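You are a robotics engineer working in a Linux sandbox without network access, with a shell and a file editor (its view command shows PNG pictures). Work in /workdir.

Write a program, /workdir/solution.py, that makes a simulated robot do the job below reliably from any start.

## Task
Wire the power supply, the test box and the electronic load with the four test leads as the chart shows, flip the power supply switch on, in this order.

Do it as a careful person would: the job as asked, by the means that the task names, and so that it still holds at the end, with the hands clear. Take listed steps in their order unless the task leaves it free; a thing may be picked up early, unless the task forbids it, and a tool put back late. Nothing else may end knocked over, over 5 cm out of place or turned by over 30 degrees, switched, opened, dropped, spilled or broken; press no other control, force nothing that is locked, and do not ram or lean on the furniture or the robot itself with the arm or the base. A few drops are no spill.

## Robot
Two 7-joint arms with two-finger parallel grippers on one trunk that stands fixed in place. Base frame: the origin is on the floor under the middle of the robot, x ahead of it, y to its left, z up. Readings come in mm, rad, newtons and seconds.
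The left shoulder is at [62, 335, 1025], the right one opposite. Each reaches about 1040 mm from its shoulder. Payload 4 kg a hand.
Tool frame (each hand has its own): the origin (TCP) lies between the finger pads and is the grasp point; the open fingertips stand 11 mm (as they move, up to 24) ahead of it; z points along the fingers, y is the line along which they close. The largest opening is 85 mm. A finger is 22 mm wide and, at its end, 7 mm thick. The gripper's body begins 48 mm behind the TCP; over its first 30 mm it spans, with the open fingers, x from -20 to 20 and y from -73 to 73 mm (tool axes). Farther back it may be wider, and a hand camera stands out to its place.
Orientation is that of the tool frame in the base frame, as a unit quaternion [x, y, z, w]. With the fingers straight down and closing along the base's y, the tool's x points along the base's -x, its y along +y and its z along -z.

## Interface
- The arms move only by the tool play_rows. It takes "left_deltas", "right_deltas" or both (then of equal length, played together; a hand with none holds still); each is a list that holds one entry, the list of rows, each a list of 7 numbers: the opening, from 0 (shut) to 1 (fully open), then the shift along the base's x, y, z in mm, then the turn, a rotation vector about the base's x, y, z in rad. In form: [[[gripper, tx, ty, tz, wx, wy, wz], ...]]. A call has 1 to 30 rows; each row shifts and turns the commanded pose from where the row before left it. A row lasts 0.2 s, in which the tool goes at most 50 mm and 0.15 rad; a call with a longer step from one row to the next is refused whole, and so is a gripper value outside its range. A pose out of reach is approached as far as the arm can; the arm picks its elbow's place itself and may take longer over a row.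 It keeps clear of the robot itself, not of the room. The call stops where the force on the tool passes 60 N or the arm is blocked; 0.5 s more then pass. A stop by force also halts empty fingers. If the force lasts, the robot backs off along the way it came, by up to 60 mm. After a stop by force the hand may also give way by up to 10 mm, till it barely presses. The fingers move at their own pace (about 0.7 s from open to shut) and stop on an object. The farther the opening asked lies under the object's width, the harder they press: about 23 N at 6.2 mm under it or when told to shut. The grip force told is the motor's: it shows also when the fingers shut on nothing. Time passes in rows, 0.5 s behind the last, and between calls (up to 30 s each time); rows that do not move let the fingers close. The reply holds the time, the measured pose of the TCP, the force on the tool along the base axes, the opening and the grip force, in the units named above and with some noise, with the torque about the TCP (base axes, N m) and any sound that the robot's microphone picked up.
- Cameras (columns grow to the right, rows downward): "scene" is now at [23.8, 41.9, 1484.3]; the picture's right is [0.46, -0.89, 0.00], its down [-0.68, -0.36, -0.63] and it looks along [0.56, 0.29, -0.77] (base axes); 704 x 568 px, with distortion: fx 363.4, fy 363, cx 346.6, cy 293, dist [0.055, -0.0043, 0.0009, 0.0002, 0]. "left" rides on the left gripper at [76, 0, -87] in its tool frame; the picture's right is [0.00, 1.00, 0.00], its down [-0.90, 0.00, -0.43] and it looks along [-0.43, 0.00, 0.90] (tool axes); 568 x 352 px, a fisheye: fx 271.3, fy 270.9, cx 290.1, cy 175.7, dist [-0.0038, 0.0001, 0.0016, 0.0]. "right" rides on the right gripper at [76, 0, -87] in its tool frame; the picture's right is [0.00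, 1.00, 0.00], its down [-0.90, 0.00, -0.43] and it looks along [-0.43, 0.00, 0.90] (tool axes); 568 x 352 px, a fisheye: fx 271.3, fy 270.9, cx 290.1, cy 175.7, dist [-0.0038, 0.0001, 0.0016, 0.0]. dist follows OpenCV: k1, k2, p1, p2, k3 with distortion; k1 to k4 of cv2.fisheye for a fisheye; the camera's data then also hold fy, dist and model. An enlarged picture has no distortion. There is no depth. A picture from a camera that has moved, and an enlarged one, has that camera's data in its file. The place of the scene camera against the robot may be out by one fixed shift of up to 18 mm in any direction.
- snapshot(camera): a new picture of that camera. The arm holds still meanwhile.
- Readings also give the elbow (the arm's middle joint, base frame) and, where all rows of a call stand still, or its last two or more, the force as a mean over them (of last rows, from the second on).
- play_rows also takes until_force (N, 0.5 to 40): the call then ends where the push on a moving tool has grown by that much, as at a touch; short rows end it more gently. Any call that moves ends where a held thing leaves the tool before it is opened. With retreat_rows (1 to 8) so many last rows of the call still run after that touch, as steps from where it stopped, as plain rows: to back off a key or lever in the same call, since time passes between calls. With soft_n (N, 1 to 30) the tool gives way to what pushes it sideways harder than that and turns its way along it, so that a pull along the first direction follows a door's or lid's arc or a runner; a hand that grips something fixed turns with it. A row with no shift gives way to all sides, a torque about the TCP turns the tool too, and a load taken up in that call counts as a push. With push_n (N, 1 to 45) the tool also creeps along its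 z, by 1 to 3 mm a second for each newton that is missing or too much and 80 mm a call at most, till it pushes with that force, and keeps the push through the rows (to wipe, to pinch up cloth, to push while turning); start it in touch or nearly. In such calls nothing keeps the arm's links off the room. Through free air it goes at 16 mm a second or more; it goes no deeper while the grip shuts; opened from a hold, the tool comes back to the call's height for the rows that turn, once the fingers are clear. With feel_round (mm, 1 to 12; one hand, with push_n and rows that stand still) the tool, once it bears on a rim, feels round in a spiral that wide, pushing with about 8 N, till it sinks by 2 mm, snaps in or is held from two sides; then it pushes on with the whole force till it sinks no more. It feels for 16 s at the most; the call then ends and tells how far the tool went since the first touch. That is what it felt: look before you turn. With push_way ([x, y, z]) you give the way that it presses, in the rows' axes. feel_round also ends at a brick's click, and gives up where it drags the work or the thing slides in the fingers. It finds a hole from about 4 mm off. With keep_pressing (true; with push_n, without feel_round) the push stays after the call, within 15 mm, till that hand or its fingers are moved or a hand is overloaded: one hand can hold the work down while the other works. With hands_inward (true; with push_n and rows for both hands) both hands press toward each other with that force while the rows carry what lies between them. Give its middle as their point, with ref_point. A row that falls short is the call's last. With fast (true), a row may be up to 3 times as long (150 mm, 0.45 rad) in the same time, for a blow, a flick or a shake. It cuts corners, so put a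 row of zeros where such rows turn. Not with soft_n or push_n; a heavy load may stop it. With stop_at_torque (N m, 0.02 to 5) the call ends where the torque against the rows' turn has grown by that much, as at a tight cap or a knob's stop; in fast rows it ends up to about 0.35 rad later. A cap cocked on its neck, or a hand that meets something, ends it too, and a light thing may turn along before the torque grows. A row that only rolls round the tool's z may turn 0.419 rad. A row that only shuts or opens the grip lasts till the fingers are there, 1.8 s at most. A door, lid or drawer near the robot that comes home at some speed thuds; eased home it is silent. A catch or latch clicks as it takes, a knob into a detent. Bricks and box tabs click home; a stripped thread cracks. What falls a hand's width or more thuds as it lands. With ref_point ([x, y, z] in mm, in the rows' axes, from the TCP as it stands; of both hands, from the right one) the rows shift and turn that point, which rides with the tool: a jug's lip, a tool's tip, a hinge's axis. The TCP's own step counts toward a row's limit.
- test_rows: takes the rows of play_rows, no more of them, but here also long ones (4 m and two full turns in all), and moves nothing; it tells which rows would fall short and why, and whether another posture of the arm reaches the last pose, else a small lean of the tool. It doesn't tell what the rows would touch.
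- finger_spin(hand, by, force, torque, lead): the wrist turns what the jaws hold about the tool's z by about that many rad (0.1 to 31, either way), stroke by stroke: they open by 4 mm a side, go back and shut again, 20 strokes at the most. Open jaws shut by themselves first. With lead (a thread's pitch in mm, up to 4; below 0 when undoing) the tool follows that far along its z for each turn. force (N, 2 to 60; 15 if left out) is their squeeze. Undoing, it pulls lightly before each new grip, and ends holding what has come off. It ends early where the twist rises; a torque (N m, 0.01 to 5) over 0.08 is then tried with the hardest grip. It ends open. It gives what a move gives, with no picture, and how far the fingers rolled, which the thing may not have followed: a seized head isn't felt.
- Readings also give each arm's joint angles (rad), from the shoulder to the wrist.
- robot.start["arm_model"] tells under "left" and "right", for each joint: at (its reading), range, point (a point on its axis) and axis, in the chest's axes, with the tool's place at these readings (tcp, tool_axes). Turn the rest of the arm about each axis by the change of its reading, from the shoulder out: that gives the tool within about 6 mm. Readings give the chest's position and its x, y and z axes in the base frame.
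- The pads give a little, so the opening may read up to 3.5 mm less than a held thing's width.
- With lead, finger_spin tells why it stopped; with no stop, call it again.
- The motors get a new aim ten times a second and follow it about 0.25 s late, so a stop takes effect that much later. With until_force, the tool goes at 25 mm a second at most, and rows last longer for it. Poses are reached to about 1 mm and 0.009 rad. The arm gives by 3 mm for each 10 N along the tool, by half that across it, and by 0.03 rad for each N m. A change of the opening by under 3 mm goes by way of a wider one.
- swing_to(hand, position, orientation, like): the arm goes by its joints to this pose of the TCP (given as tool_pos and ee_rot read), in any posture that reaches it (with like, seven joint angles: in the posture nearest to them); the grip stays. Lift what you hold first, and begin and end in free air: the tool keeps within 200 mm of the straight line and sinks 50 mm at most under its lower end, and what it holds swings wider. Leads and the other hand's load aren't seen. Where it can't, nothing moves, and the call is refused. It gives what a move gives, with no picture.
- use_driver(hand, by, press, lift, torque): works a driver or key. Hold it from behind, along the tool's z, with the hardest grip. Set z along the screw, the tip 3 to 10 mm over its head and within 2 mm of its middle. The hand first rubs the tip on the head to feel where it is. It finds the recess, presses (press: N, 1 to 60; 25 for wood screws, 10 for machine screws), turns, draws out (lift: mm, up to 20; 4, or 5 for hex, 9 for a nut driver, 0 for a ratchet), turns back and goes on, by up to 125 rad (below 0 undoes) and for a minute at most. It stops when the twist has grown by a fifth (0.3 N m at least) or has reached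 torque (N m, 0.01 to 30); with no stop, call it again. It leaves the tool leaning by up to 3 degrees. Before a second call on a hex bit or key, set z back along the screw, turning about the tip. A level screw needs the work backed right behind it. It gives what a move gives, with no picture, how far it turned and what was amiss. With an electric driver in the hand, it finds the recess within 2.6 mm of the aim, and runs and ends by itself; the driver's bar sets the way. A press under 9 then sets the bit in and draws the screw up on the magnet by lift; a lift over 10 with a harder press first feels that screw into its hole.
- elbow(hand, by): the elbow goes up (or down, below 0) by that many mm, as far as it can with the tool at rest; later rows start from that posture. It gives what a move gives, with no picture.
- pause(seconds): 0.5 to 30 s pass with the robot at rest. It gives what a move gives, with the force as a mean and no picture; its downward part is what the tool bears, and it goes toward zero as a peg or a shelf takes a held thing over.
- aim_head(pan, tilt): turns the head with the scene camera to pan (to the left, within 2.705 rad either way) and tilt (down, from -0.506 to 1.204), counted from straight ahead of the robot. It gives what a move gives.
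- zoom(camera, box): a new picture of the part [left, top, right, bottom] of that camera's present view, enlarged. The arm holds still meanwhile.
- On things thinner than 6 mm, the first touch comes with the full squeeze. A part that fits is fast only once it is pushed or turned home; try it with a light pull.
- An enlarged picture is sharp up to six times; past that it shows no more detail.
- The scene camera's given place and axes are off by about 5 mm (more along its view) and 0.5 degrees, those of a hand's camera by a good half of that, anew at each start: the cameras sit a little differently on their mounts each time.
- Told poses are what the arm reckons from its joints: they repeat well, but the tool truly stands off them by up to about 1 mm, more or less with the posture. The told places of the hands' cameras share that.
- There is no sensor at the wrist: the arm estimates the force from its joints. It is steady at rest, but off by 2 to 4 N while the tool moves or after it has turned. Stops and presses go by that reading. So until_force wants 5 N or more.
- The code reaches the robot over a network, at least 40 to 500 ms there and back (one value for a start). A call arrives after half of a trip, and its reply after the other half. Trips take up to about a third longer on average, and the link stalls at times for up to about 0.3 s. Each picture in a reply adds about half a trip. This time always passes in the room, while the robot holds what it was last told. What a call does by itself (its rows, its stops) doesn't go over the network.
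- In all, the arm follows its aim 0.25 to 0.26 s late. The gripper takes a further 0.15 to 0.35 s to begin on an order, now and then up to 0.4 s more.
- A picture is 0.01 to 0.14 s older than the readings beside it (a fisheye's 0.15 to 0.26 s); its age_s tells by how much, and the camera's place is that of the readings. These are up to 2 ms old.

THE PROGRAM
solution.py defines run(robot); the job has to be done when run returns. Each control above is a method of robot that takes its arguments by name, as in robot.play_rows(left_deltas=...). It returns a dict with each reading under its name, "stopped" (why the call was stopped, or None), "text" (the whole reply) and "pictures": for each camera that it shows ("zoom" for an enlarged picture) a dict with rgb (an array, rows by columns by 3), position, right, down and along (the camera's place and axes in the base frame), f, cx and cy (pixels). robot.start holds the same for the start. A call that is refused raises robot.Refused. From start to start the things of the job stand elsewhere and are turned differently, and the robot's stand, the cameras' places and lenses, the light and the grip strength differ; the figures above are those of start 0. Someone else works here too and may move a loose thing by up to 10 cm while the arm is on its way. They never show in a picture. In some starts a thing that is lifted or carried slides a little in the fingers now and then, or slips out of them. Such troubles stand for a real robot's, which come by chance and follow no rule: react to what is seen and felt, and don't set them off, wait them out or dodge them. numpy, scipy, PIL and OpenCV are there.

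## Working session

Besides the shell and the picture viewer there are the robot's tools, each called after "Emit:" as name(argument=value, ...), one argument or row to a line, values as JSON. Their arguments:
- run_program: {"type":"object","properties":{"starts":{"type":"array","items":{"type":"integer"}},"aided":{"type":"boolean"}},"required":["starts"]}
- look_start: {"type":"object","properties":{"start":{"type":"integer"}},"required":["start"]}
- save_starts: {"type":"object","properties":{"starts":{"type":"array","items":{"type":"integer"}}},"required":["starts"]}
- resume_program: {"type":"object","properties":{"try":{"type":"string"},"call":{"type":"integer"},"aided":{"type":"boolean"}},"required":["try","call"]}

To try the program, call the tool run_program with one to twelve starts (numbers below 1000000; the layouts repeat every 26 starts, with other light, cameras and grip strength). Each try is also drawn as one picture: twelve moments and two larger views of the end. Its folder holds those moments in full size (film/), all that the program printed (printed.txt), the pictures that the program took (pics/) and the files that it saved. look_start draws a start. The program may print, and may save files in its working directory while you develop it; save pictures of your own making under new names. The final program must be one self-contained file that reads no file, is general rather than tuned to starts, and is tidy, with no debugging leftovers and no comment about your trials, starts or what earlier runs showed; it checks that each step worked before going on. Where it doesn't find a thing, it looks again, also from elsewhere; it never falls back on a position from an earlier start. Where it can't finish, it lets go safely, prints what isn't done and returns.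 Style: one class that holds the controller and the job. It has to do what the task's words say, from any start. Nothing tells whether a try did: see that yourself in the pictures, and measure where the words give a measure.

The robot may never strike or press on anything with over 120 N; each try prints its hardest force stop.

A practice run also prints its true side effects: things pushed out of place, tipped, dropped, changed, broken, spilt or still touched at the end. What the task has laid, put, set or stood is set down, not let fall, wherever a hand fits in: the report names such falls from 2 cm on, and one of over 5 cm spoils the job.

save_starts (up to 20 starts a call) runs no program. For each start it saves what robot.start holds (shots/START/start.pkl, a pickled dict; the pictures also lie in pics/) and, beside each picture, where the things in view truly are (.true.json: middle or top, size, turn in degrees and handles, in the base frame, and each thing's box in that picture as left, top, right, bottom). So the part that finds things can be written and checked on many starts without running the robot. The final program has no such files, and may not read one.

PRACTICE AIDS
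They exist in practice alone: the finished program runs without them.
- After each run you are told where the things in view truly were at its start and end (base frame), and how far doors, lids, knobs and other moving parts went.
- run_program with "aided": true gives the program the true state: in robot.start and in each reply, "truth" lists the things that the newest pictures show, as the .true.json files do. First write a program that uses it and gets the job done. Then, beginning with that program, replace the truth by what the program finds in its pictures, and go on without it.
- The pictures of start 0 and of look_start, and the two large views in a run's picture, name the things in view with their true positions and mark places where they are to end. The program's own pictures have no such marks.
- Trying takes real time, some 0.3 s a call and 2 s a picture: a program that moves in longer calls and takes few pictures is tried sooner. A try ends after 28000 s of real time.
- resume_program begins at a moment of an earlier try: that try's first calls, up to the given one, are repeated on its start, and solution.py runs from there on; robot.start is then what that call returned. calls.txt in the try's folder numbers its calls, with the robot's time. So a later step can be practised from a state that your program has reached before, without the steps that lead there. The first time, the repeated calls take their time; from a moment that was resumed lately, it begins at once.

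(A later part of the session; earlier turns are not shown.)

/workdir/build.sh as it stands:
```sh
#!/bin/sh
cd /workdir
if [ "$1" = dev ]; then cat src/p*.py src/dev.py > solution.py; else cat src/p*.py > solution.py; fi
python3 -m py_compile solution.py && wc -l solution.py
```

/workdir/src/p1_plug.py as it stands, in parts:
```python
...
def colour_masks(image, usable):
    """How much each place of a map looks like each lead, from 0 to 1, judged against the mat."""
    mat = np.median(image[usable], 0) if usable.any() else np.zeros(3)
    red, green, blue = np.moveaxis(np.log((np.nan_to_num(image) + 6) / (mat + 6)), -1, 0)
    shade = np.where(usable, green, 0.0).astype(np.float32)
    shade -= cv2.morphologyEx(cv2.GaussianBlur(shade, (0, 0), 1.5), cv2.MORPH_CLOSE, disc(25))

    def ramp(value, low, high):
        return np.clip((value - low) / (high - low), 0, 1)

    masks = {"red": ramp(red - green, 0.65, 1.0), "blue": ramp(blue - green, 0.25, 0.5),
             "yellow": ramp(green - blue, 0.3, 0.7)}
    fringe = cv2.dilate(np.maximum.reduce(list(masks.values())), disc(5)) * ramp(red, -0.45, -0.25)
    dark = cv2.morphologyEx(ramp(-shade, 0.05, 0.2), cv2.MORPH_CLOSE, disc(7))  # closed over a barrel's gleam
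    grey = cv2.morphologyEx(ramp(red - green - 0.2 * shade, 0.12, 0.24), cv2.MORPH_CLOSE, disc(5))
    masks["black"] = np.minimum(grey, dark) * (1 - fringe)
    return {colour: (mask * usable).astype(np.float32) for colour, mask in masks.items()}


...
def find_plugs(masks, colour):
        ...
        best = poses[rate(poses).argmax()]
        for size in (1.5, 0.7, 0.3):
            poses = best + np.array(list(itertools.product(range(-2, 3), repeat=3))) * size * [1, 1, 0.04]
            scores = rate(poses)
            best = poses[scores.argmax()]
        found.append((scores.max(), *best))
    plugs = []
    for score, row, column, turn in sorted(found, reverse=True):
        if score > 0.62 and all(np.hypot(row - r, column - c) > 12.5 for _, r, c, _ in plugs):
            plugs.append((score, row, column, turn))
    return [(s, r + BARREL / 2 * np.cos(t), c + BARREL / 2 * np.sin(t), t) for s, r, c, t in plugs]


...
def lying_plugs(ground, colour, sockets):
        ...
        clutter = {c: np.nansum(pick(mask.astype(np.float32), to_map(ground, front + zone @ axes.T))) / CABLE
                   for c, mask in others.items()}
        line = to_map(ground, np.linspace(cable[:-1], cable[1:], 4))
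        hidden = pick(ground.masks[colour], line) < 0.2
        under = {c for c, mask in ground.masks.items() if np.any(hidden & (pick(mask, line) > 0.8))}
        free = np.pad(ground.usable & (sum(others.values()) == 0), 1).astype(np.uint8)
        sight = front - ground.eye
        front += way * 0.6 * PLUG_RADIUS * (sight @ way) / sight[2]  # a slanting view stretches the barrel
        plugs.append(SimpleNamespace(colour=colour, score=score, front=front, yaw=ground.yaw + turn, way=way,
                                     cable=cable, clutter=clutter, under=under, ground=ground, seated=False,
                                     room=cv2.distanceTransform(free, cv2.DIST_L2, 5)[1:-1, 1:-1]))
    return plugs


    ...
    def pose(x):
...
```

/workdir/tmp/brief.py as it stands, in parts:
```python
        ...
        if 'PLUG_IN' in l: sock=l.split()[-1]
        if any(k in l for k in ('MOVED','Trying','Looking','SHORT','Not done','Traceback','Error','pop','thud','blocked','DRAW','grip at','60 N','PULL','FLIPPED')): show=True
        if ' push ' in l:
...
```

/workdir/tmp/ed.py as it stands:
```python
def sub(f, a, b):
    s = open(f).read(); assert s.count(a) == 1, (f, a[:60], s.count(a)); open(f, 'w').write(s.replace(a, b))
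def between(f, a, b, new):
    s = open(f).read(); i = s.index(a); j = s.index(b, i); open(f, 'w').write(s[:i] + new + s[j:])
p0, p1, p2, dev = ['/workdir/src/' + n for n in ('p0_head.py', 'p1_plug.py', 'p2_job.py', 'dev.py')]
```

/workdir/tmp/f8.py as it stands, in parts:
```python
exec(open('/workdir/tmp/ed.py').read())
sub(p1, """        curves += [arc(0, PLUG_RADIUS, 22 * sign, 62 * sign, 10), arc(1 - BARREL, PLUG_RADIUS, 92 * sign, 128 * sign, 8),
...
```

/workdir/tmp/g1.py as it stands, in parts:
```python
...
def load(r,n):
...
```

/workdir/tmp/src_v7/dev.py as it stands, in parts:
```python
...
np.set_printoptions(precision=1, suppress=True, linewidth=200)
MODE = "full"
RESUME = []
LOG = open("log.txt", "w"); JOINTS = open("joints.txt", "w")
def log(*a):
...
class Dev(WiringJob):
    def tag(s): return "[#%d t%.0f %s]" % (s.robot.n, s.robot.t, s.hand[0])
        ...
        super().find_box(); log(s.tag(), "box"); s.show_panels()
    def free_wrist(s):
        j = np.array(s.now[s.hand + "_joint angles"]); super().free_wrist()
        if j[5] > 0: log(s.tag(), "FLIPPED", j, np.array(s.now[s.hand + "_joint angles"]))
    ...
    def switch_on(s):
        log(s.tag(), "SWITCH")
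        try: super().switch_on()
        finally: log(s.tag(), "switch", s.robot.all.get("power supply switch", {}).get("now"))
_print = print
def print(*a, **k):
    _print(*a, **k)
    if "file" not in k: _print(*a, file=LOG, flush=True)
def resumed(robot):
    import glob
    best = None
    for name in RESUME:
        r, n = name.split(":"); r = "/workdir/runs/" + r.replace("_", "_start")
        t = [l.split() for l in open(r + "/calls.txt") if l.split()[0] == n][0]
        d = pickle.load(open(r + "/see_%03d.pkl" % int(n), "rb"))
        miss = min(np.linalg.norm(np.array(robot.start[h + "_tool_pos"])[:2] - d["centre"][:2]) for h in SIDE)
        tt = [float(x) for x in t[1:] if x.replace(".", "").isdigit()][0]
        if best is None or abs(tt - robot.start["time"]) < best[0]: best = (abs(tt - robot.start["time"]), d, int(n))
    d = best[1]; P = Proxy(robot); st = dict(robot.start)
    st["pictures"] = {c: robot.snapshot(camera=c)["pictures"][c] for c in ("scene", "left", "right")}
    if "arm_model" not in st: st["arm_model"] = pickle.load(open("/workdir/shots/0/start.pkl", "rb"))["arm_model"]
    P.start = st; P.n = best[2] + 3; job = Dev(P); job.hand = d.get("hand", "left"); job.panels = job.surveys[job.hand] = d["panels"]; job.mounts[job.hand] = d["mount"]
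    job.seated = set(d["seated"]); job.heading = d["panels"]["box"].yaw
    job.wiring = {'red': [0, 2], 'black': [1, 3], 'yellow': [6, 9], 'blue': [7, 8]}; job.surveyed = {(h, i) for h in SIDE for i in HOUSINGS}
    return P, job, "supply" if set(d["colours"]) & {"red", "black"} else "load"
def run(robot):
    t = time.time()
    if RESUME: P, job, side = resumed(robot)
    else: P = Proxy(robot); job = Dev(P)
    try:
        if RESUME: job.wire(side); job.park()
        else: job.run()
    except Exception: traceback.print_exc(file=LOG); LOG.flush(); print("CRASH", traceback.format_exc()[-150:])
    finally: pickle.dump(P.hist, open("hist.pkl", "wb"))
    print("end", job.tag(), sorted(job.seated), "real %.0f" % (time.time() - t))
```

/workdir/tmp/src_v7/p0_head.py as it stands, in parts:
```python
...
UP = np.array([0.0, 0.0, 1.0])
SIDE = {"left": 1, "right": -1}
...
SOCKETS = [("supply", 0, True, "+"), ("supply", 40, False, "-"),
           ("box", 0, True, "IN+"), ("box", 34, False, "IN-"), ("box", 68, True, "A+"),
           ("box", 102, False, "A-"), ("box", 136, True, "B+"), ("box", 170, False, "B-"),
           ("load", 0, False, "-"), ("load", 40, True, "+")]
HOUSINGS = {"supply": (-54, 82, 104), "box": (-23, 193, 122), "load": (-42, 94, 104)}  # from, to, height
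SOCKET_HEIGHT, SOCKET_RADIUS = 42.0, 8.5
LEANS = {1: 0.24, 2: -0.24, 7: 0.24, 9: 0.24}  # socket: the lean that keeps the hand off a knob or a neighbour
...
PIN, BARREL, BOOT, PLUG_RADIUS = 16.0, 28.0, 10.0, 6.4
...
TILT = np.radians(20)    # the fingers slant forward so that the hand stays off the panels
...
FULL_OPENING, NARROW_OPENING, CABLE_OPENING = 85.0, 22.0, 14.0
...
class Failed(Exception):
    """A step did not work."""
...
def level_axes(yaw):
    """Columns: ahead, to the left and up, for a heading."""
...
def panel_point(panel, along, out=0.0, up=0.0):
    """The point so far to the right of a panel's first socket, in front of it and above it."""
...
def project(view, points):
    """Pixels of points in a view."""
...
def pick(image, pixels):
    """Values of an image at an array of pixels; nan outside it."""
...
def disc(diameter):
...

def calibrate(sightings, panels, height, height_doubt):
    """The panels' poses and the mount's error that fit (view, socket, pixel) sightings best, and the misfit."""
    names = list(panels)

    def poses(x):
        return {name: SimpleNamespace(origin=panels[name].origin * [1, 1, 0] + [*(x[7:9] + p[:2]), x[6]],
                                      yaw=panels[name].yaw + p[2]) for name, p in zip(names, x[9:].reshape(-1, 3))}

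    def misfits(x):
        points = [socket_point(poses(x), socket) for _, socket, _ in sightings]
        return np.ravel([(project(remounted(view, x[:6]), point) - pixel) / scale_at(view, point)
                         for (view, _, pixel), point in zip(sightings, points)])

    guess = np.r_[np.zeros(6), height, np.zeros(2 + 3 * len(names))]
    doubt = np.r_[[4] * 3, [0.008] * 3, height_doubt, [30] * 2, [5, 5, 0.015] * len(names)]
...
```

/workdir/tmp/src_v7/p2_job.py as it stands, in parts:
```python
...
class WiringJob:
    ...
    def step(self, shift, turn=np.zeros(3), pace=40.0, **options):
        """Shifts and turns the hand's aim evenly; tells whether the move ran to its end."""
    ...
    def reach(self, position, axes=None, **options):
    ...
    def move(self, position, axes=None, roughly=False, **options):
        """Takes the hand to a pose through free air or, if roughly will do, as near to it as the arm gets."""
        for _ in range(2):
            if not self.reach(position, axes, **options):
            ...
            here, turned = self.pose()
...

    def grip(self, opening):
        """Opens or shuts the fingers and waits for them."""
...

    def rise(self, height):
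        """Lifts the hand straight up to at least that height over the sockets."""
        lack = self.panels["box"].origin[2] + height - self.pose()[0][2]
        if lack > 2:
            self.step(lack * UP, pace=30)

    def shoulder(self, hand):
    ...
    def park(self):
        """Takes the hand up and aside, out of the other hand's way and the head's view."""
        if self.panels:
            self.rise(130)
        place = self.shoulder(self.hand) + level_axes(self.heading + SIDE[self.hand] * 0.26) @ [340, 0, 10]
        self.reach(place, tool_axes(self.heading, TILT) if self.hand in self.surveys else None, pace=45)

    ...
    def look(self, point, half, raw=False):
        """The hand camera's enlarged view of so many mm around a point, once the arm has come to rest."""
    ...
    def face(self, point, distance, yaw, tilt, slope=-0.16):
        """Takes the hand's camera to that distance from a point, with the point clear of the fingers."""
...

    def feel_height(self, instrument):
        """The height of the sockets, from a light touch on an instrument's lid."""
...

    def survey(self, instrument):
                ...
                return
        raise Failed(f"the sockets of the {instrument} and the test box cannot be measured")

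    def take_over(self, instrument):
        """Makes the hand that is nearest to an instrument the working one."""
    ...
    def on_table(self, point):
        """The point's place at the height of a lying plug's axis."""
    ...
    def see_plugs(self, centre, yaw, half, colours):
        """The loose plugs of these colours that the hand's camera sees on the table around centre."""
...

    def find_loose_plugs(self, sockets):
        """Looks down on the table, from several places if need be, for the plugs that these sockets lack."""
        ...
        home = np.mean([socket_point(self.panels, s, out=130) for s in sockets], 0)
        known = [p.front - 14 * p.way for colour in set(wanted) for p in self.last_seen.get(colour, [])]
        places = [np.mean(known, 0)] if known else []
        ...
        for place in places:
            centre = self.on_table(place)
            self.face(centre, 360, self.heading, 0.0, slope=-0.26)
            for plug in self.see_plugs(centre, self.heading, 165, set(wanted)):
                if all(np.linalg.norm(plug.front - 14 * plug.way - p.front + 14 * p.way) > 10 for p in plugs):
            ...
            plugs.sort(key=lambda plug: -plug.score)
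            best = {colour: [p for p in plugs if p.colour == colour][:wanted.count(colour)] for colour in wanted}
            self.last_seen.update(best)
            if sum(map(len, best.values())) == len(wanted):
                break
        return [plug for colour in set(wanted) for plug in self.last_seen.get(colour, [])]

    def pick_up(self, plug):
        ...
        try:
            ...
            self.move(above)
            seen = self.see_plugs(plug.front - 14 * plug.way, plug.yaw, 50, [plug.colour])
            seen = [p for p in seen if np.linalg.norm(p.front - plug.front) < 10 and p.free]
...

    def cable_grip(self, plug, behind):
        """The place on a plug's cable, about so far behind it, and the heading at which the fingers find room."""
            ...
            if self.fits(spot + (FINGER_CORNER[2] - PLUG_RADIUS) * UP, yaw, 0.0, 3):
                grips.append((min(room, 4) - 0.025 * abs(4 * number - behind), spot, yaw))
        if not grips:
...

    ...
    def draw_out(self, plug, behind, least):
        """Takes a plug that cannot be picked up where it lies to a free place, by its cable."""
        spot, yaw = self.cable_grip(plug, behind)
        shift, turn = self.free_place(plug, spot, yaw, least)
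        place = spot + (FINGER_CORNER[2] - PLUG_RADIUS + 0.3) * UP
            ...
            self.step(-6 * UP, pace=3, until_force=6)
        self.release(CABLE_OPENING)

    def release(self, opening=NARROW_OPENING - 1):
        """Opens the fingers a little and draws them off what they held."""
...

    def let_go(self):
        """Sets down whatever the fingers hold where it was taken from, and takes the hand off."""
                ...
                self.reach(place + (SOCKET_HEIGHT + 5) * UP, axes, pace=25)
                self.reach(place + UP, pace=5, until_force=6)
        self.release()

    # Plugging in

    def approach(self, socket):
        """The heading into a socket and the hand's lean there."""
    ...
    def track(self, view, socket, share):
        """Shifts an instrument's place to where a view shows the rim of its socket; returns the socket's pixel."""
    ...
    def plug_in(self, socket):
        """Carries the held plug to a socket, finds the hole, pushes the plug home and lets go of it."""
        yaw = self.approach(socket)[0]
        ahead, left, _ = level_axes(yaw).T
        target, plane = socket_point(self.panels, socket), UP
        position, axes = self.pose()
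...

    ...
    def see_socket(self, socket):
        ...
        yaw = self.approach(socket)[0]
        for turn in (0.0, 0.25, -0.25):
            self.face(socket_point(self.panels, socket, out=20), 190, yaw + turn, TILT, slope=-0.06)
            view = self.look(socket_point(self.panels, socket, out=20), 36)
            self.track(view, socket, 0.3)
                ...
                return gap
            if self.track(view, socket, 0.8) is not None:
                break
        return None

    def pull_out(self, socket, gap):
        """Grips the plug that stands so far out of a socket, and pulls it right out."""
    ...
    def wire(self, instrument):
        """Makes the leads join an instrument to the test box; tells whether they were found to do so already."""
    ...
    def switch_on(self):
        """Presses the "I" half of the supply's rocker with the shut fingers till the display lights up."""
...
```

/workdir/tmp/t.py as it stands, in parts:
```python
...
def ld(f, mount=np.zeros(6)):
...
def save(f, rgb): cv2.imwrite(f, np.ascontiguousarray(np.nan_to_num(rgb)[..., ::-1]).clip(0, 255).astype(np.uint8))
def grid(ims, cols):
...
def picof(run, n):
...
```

```bash
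cd /workdir && python3 - <<'E'
exec(open('/workdir/tmp/ed.py').read())
sub(p1,"score > 0.62 and","score > 0.66 and")
sub(p1,'''    dark = cv2.morphologyEx(ramp(-shade, 0.05, 0.2), cv2.MORPH_CLOSE, disc(7))  # closed over a barrel's gleam
''','''    dark = cv2.morphologyEx(ramp(-shade, 0.05, 0.2), cv2.MORPH_CLOSE, disc(7))  # both closed over a barrel's gleam
''')
sub(p0,'''def calibrate(sightings''','''def find_front(view, instrument, panel):
    """The pose, near a panel's last known one, at which the outline of its light front fits a view, and how well."""
    first, last, height = HOUSINGS[instrument]
    light = np.log(cv2.GaussianBlur(view.rgb.mean(2), (0, 0), 1.0) + 25)
    corners = np.array([[first, 0], [last, 0], [last, height], [first, height]]) - [0, SOCKET_HEIGHT]
    outline = np.linspace(corners, np.roll(corners, -1, 0), 14)[1:-1]

    def lightness(poses, inset):
        along, up = (outline + inset * np.array([[0, 1], [-1, 0], [0, -1], [1, 0]])).reshape(-1, 2).T
        x, y, yaw = poses.T[..., None]
        points = np.broadcast_arrays(x + along * np.sin(yaw), y - along * np.cos(yaw), panel.origin[2] + up)
        return pick(light, project(view, np.stack(points, -1)))

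    best = np.r_[panel.origin[:2], panel.yaw]
    for size, count, inset in ((7, 15, 5), (2.5, 4, 3), (1, 3, 1.8), (0.4, 3, 1.2)):
        poses = best + np.array(list(itertools.product(range(-count, count + 1), repeat=3))) * size * [1, 1, 0.005]
        scores = np.nan_to_num(np.tanh((lightness(poses, inset) - lightness(poses, -inset)) / 0.25)).mean(1)
        best = poses[scores.argmax()]
    return SimpleNamespace(origin=np.r_[best[:2], panel.origin[2]], yaw=best[2]), scores.max()


def calibrate(sightings''')
sub(p2,'''    def rise(self, height):
        """Lifts the hand straight up to at least that height over the sockets."""
        lack = self.panels["box"].origin[2] + height - self.pose()[0][2]
        if lack > 2:
            self.step(lack * UP, pace=30)
''','''    def rise(self, height, pace=30, **options):
        """Lifts the hand straight up to at least that height over the sockets; tells whether it was not stopped."""
        lack = self.panels["box"].origin[2] + height - self.pose()[0][2] if self.panels else 0
        return lack < 2 or self.step(lack * UP, pace=pace, **options)
''')
sub(p2,'''        if self.panels:
            self.rise(130)
''','''        self.rise(130)
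''')
sub(p2,'''    def feel_height(self, instrument):''','''    def find_again(self, instrument):
        """Looks for the front of an instrument whose sockets are not where they were."""
        for distance, half in ((340, 230), (290, 160)):
            panel = self.panels[instrument]
            middle = panel_point(panel, np.mean(HOUSINGS[instrument][:2]))
            self.face(middle, distance, self.heading, TILT, slope=-0.26)
            found, quality = find_front(self.look(middle, half), instrument, panel)
            if quality > 0.4 and np.linalg.norm(found.origin - panel.origin) + 100 * abs(found.yaw - panel.yaw) > 4:
                self.panels[instrument] = found

    def feel_height(self, instrument):''')
sub(p2,'''        raise Failed(f"the sockets of the {instrument} and the test box cannot be measured")''','''        self.find_again(instrument)
        self.find_again("box")
        raise Failed(f"the sockets of the {instrument} and the test box cannot be measured")''')
sub(p2,'''        yaw = self.approach(socket)[0]
        for turn in (0.0, 0.25, -0.25):
            self.face(''','''        for turn in (0.0, 0.25, -0.25):
            yaw = self.approach(socket)[0]
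            self.face(''')
sub(p2,'''            if self.track(view, socket, 0.8) is not None:
                break
''','''            if self.track(view, socket, 0.8) is not None:
                break
            if not turn:
                self.find_again(SOCKETS[socket][0])
''')
sub(p2,'''    def find_loose_plugs(self, sockets):''','''    def see_from_above(self, place, colours):
        centre = self.on_table(place)
        self.face(centre, 360, self.heading, 0.0, slope=-0.26)
        return self.see_plugs(centre, self.heading, 165, colours)

    def find_loose_plugs(self, sockets):''')
sub(p2,"known = [p.front - 14 * p.way for colour","known = [p.middle for colour")
between(p2,'''            centre = self.on_table(place)
            self.face(centre, 360, self.heading, 0.0, slope=-0.26)
            for plug in''','''            best = {colour''','''            seen = sorted(plugs + self.see_from_above(place, set(wanted)), key=lambda plug: -plug.score)
            plugs = [plug for rank, plug in enumerate(seen)
                     if all(np.linalg.norm(plug.middle - better.middle) > 10 for better in seen[:rank])]
''')
sub(p2,"            if sum(map(len, best.values())) == len(wanted):\n","            if sum(plug.score > 0.73 for own in best.values() for plug in own) == len(wanted):\n")
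sub(p2,"seen = self.see_plugs(plug.front - 14 * plug.way, plug.yaw, 50","seen = self.see_plugs(plug.middle, plug.yaw, 50")
sub(p1,'''        plugs.append(SimpleNamespace(colour=colour, score=score, front=front, yaw=ground.yaw + turn, way=way,
                                     cable=cable, clutter=clutter, under=under, ground=ground, seated=False,
                                     room=cv2''','''        plugs.append(SimpleNamespace(colour=colour, score=score, front=front, middle=front - BARREL / 2 * way, way=way,
                                     yaw=ground.yaw + turn, cable=cable, clutter=clutter, under=under, ground=ground,
                                     seated=False, room=cv2''')
sub(p2,"grips.append((min(room, 4) - 0.025","grips.append((min(room, 4) - 4 * (room < 1) - 0.025")
sub(p2,'''        spot, yaw = self.cable_grip(plug, behind)
''','''        seen = self.see_from_above(plug.front - 50 * plug.way, [plug.colour])
        plug = next((p for p in seen if np.linalg.norm(p.front - plug.front) < 10), plug)
        spot, yaw = self.cable_grip(plug, behind)
''')
sub(p2,'''        self.release(CABLE_OPENING)
''','''        self.release(CABLE_OPENING)
        self.lift_clear()
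''')
sub(p2,'''    def let_go(self):''','''    def lift_clear(self):
        """Lifts the empty hand high above the leads; one that has caught on a finger is slackened so that it drops."""
        start = self.pose()[0]
        for _ in range(4):
            if self.rise(200, pace=6, until_force=8):
                return
            self.reach(start, pace=15)
            self.grip(self.openings[self.hand] + 6)

    def let_go(self):''')
sub(p2,'''                self.reach(place + UP, pace=5, until_force=6)
        self.release()
''','''                self.reach(place + UP, pace=5, until_force=6)
        self.release()
        self.lift_clear()
''')
E
cat > tmp/g13.py <<'E'
# find_front on the first survey pictures of logged runs, from wrong guesses
exec(open('/workdir/tmp/t.py').read())
rng=np.random.default_rng(0); rows=[]; t0=time.time()
for r in sorted(glob.glob('/workdir/runs/02[469]_*')):
    f=sorted(glob.glob(r+'/see_*.pkl'))[0]; d=pickle.load(open(f,'rb'))
    calls=[int(l.split()[0]) for l in open(r+'/calls.txt') if l.split()[-1]=='zoom']
    calls=[c for c in calls if c<int(f[-7:-4])]
    for name,n in (('box',calls[-5]),('supply',calls[-2])):
        v=ld(picof(r,n),d['mount']); p=d['panels'][name]; out=[]
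        for k in range(4):
            g=SimpleNamespace(origin=p.origin+[*rng.uniform(-70,70,2),0],yaw=p.yaw+rng.uniform(-.3,.3))
            q,s=find_front(v,name,g); rows.append((name=='box',*((q.origin-p.origin)@level_axes(p.yaw))[:2],np.degrees(q.yaw-p.yaw),s))
            if np.abs(rows[-1][1:4]).max()>4: print(r[-11:],name,n,np.array(rows[-1][1:]))
rows=np.array(rows); print((time.time()-t0)/len(rows))
for b in (0,1):
    x=rows[(rows[:,0]==b)&(np.abs(rows[:,1:4]).max(1)<4)]; print(b,len(x),x[:,1:].mean(0),x[:,1:].std(0),x[:,4].min())
E
OMP_NUM_THREADS=1 python3 tmp/g13.py | tail -30
```

```text
24_start159 box 11 [98.08  0.03 -4.78  0.26]
24_start160 box 11 [76.52  4.67 -0.07  0.26]
24_start160 box 11 [138.33  37.11  -1.36   0.28]
24_start160 box 11 [76.26  4.48  0.03  0.26]
24_start160 box 11 [136.11   4.84  -0.68   0.33]
24_start165 box 11 [ 5.61 -1.29 22.73  0.29]
24_start165 box 11 [-6.31 -4.5   4.39  0.36]
24_start165 box 11 [ 5.9  -1.44 22.7   0.29]
24_start165 box 11 [102.17   1.59  -8.3    0.23]
24_start167 box 11 [93.86  0.82 -0.52  0.19]
24_start169 box 11 [ 6.43 -2.33 22.69  0.27]
24_start169 box 11 [87.24 -6.66 -0.81  0.23]
24_start169 box 11 [104.06   1.14  -8.81   0.23]
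24_start169 box 11 [102.65   0.33  -7.3    0.22]
24_start173 box 11 [-2.72 -6.75 21.67  0.26]
24_start173 box 11 [ 52.01   0.45 -20.37   0.26]
24_start173 box 11 [134.85   3.93   1.07   0.36]Traceback (most recent call last):
  File "/workdir/tmp/g13.py", line 5, in <module>
    f=sorted(glob.glob(r+'/see_*.pkl'))[0]; d=pickle.load(open(f,'rb'))
      ~~~~~~~~~~~~~~~~~~~~~~~~~~~~~~~~~^^^
IndexError: list index out of range
```

```bash
cd /workdir && cat > tmp/g14.py <<'E'
exec(open('/workdir/tmp/t.py').read())
ims=[]
for r in ('024_start160','024_start165','024_start173','029_start167775'):
    r='/workdir/runs/'+r; f=sorted(glob.glob(r+'/see_*.pkl'))[0]; d=pickle.load(open(f,'rb'))
    calls=[int(l.split()[0]) for l in open(r+'/calls.txt') if l.split()[-1]=='zoom']; calls=[c for c in calls if c<int(f[-7:-4])]
    for n in (calls[-5],calls[-2]):
        v=ld(picof(r,n),d['mount']); im=v.rgb.copy()
        for name,(a,b,h) in HOUSINGS.items():
            cv2.polylines(im,[project(v,[panel_point(d['panels'][name],x,up=z-42) for x,z in ((a,0),(b,0),(b,h),(a,h))]).round().astype(np.int32)],True,(255,0,255),1)
        ims.append(cv2.resize(im,(400,400),interpolation=cv2.INTER_AREA))
save('/workdir/tmp/a.png',grid(ims,4))
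E
python3 tmp/g14.py
```

```text
(no output)
```

View /workdir/tmp/a.png

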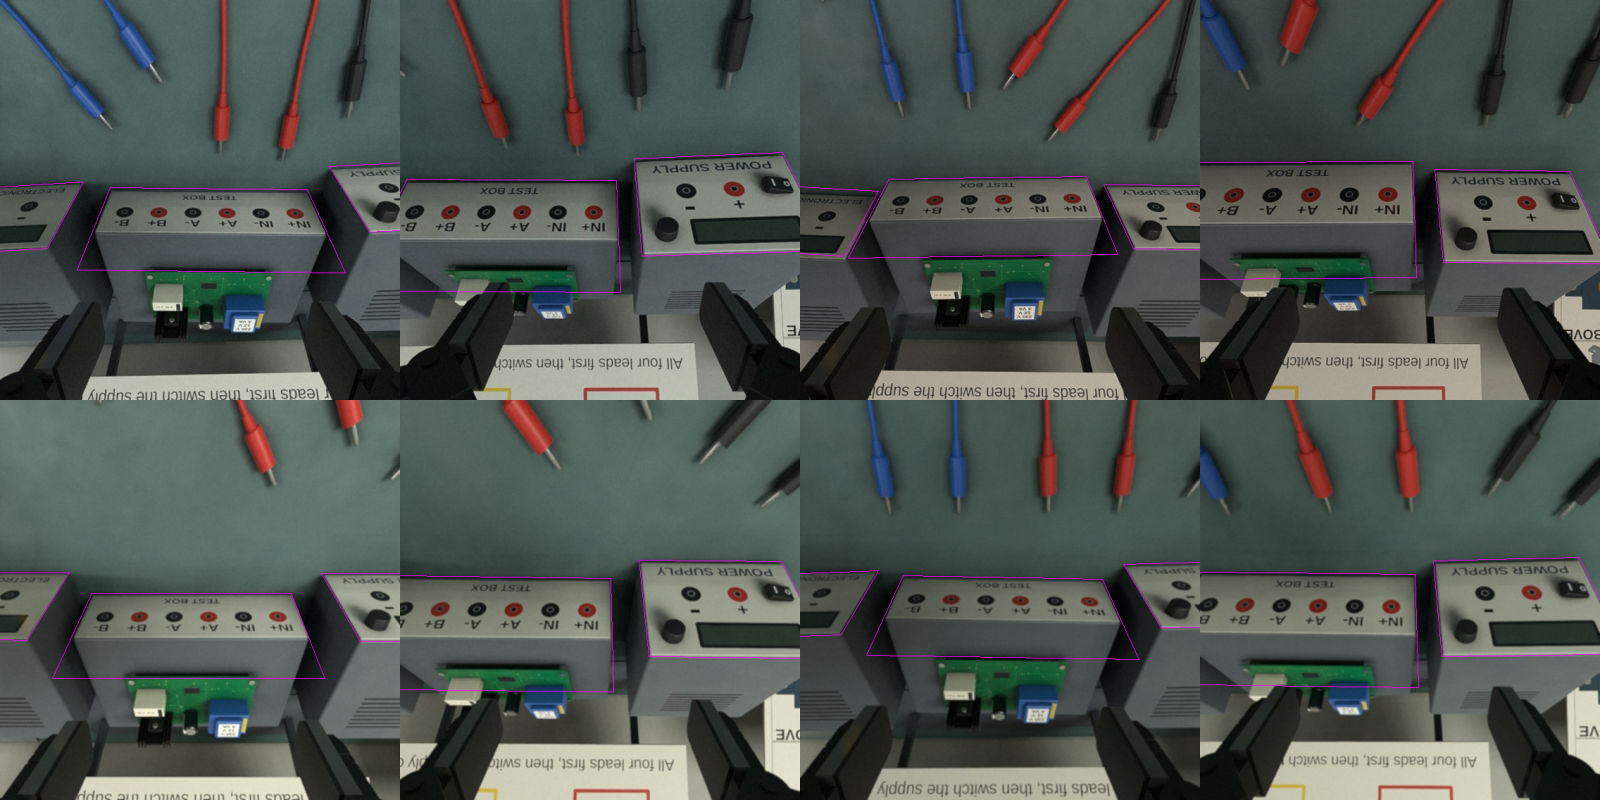

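```bash
cd /workdir && python3 - <<'E'
exec(open('/workdir/tmp/ed.py').read())
sub(p0,'''SOCKET_HEIGHT, SOCKET_RADIUS''','''FRONTS = {"supply": 104, "box": 72, "load": 104}  # heights of the light front panels
SOCKET_HEIGHT, SOCKET_RADIUS''')
sub(p0,'''    first, last, height = HOUSINGS[instrument]
    light = np.log(cv2.GaussianBlur(view.rgb.mean(2), (0, 0), 1.0) + 25)
''','''    (first, last, _), height = HOUSINGS[instrument], FRONTS[instrument]
    light = np.log(cv2.GaussianBlur(view.rgb, (0, 0), 1.0)[..., 0] + 25)
''')
s=open('/workdir/tmp/g13.py').read()
s=s.replace("'/workdir/runs/02[469]_*')):","'/workdir/runs/02[469]_*'))[::int(sys.argv[2])]:\n    if not glob.glob(r+'/see_*.pkl'): continue").replace("for r in sorted(glob.glob(","FRONTS['box']=float(sys.argv[1])\nfor r in sorted(glob.glob(").replace("range(4)","range(2)")
open('/workdir/tmp/g13.py','w').write(s)
E
for h in 68 70 72 74 76; do echo h $h; OMP_NUM_THREADS=1 python3 tmp/g13.py $h 6 | tail -1; done
```

```text
h 68
1 8 [ 3.05  0.52 -0.02  0.82] [0.36 0.26 0.06 0.05] 0.741948127746582
h 70
1 10 [2.36 0.16 0.05 0.91] [0.66 0.45 0.11 0.03] 0.8482653498649597
h 72
1 10 [ 1.72  0.15 -0.01  0.85] [0.57 0.61 0.12 0.02] 0.8289911150932312
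h 74
1 10 [ 2.34  0.42 -0.06  0.79] [0.76 0.55 0.24 0.02] 0.7553947567939758
h 76
1 10 [1.76 0.03 0.14 0.73] [0.7  0.46 0.14 0.  ] 0.7260262370109558
```

```bash
cd /workdir && python3 - <<'E'
exec(open('/workdir/tmp/ed.py').read())
sub(p0,'"box": 72,','"box": 70,')
sub(p0,'''    return SimpleNamespace(origin=np.r_[best[:2], panel.origin[2]], yaw=best[2]), scores.max()
''','''    origin = np.r_[best[:2], panel.origin[2]] - SOCKET_RELIEF * level_axes(best[2])[:, 0]
    return SimpleNamespace(origin=origin, yaw=best[2]), scores.max()
''')
sub(p0,"SOCKET_HEIGHT, SOCKET_RADIUS = 42.0, 8.5","SOCKET_HEIGHT, SOCKET_RADIUS, SOCKET_RELIEF = 42.0, 8.5, 2.0")
E
OMP_NUM_THREADS=1 python3 tmp/g13.py 70 1 | tail -12
```

```text
_start81879 supply 45 [  6.38 -49.13 -14.2    0.09]
_start81879 supply 45 [-39.65 -51.06 -10.37   0.06]
0.1784779464497286
0 66 [ 0.86  1.21 -0.04  0.71] [0.52 0.46 0.23 0.03] 0.632850170135498
1 68 [0.77 0.16 0.03 0.89] [0.77 0.4  0.12 0.04] 0.7071930766105652
```

```bash
cd /workdir && python3 - <<'E'
exec(open('/workdir/tmp/ed.py').read())
sub(p2,"if quality > 0.4 and np.linalg","if quality > 0.5 and np.linalg")
sub(dev,"job.surveyed = {(h, i) for h in SIDE for i in HOUSINGS}","job.surveyed = {(job.hand, 'supply')} | ({(job.hand, 'load')} if not set(d['colours']) & {'red', 'black'} else set())")
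sub(dev,"if RESUME: job.wire(side); job.park()","if RESUME: any(job.wire(i) for i in ('supply', 'load') * 3); job.switch_on(); job.park()")
sub(dev,'RESUME = []','RESUME = ["029_167775:200"]')
sub(dev,'''    def free_wrist(s):''','''    def find_again(s, i):
        global find_front
        keep = find_front
        def f(v, n, p):
            r = keep(v, n, p); log("      front", n, (r[0].origin - p.origin) @ level_axes(p.yaw), "%.1f q %.2f" % (np.degrees(r[0].yaw - p.yaw), r[1])); return r
        find_front = f; log(s.tag(), "FIND_AGAIN", i)
        try: super().find_again(i)
        finally: find_front = keep
    def lift_clear(s):
        n = s.robot.n; super().lift_clear()
        if s.robot.n - n > 2: log(s.tag(), "SNAG", s.robot.n - n)
    def free_wrist(s):''')
sub(dev,'''        log(s.tag(), "SWITCH")
''','''        log(s.tag(), "SWITCH")
        if MODE == "fronts":
            rng = np.random.default_rng(s.robot.n)
            for i in ("load", "box", "supply"):
                s.take_over("load" if i == "load" else "supply"); p = s.panels[i]
                s.panels[i] = SimpleNamespace(origin=p.origin + [*rng.uniform(-70, 70, 2), 0], yaw=p.yaw + rng.uniform(-.3, .3)); s.rise(200); s.find_again(i)
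                log("      FRONT ERR", i, (s.panels[i].origin - p.origin) @ level_axes(p.yaw), "%.1f" % np.degrees(s.panels[i].yaw - p.yaw)); s.panels[i] = p
''')
E
sed -i "s/'MOVED',/'MOVED','SNAG','FRONT ERR',/" tmp/brief.py; ./build.sh dev
```

```text
1476 solution.py
```

Emit:
resume_program(
  try="029_start167775",
  call=200,
  aided=false,
)

```text
start 167775: the program ran to its end; ended at 689 s after 290 calls; force stops 0; side effects: none; picture: runs/031_start167775/film.png
truly, at the start (base frame, mm): black test lead middle [454.0, 120.0, 743.0]; black plug middle [559.0, 109.0, 746.0], turned -113.0 degrees; black plug middle [540.0, 49.0, 746.0], turned -113.0 degrees; red test lead middle [444.0, -61.0, 743.0]; red plug middle [549.0, -19.0, 746.0], turned -84.0 degrees; red plug middle [548.0, -82.0, 746.0], turned -84.0 degrees; blue test lead middle [442.0, -180.0, 743.0]; blue plug middle [546.0, -157.0, 746.0], turned -95.0 degrees; blue plug middle [545.0, -219.0, 746.0], turned -95.0 degrees; yellow test lead middle [380.0, -352.0, 743.0]; yellow plug middle [468.0, -284.0, 746.0], turned -68.0 degrees; yellow plug middle [486.0, -344.0, 746.0], turned -68.0 degrees; power supply switch middle [628.0, 121.0, 782.0], turned to -12.0 degrees (shut -12.0, open 12.0); burnt tip middle [565.0, 255.0, 783.0], turned -90.0 degrees; new tip middle [485.0, 255.0, 783.0], turned -90.0 degrees; electronic load middle [700.0, -322.0, 792.0], turned -90.0 degrees
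truly, at the end (base frame, mm): black test lead middle [507.0, -18.0, 765.0]; black plug middle [588.0, 37.0, 782.0], turned -85.0 degrees; black plug middle [627.0, -56.0, 782.0], turned -95.0 degrees; red test lead middle [507.0, 24.0, 767.0]; red plug middle [583.0, 77.0, 782.0], turned -85.0 degrees; red plug middle [629.0, -22.0, 782.0], turned -95.0 degrees; blue test lead middle [517.0, -239.0, 762.0]; blue plug middle [615.0, -192.0, 782.0], turned -95.0 degrees; blue plug middle [619.0, -296.0, 782.0], turned -90.0 degrees; yellow test lead middle [524.0, -246.0, 767.0]; yellow plug middle [618.0, -158.0, 782.0], turned -95.0 degrees; yellow plug middle [619.0, -336.0, 782.0], turned -90.0 degrees; power supply switch middle [590.0, 111.0, 782.0], turned to 12.0 degrees (shut -12.0, open 12.0); tip sleeve middle [440.0, 420.0, 760.0], turned -90.0 degrees; sleeve nut middle [440.0, 350.0, 747.0], turned -90.0 degrees; new tip middle [485.0, 255.0, 783.0], turned -90.0 degrees
truly, parts that move: power supply switch turns from -12 (shut) to 12 (open) degrees: -12 at the start, -12 to 12 on the way, 12 at the end
Trying again: the left hand cannot get to [568.  51. 802.].
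end [#490 t689 l] [0, 1, 2, 3, 6, 7, 8, 9] real 714
```

```bash
cd /workdir && grep -A5 "FIND_AGAIN" runs/031_start167775/log.txt | grep "FIND_AGAIN\|front\|SOCKET\|track" | cut -c1-110; python3 tmp/brief.py 031; python3 - <<'E'
exec(open('/workdir/tmp/ed.py').read())
sub(dev,'RESUME = ["029_167775:200"]','RESUME = []'); sub(dev,'MODE = "full"','MODE = "fronts"')
E
./build.sh dev; cp -r src tmp/src_v8; awk 'length>120' src/p*.py; python3 tmp/unused.py; python3 -c "print([(n,n%26) for n in (167775,164569,150,176,124,139,165,191,113,115,156026,162434)])"
```

```text
[#226 t337 l] FIND_AGAIN supply
      front supply [-36.4  -9.6   0. ] 5.5 q 0.58
      front supply [1.7 0.3 0. ] -0.7 q 0.64
      track 0.3 [1.1 0.7 0. ]
[#235 t346 l] SOCKET 0 gap 1.2 q 0.69
      track 0.3 [ 0.1 -0.3  0. ]
[#241 t352 l] FIND_AGAIN box
      front box [-4.4 11.1  0. ] -2.6 q 0.58
      front box [-1.   0.1  0. ] 0.3 q 0.69
      track 0.3 [-1.4  1.4  0. ]
[#250 t361 l] SOCKET 2 gap 1.0 q 0.71
      track 0.3 [ 0.4 -0.   0. ]
== 031_start167775
  s1 Trying again: the left hand cannot get to [568.  51. 802.].
  s1 [#226 t337 l] SOCKET 0 gap 10.2 q 0.29
  s1 [#238 t349 l] SOCKET 1 gap -1.8 q 0.42
  s1 [#241 t352 l] SOCKET 2 gap 13.0 q 0.34
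  s1 [#256 t367 l] DRAW black [521.7  54.6]
  s1 grip at 87 yaw 66 shift [-36.1 -81.8   0. ] turn -26
  s1 [#318 t469 r] FLIPPED [-1.4  0.6 -1.7  1.8  0.6  1.5  2.7] [-1.9  0.5 -2.   2.1 -2.6 -1.  -0.3]
1476 solution.py
plan_moves {'p'}
resumed {'miss'}
run {'side'}
func __init__
func __init__
func __getattr__
plug_in {'socket_pixel'}
see_socket {'a'}
f {'a'}
attr held
[(167775, 23), (164569, 15), (150, 20), (176, 20), (124, 20), (139, 9), (165, 9), (191, 9), (113, 9), (115, 11), (156026, 0), (162434, 12)]
```

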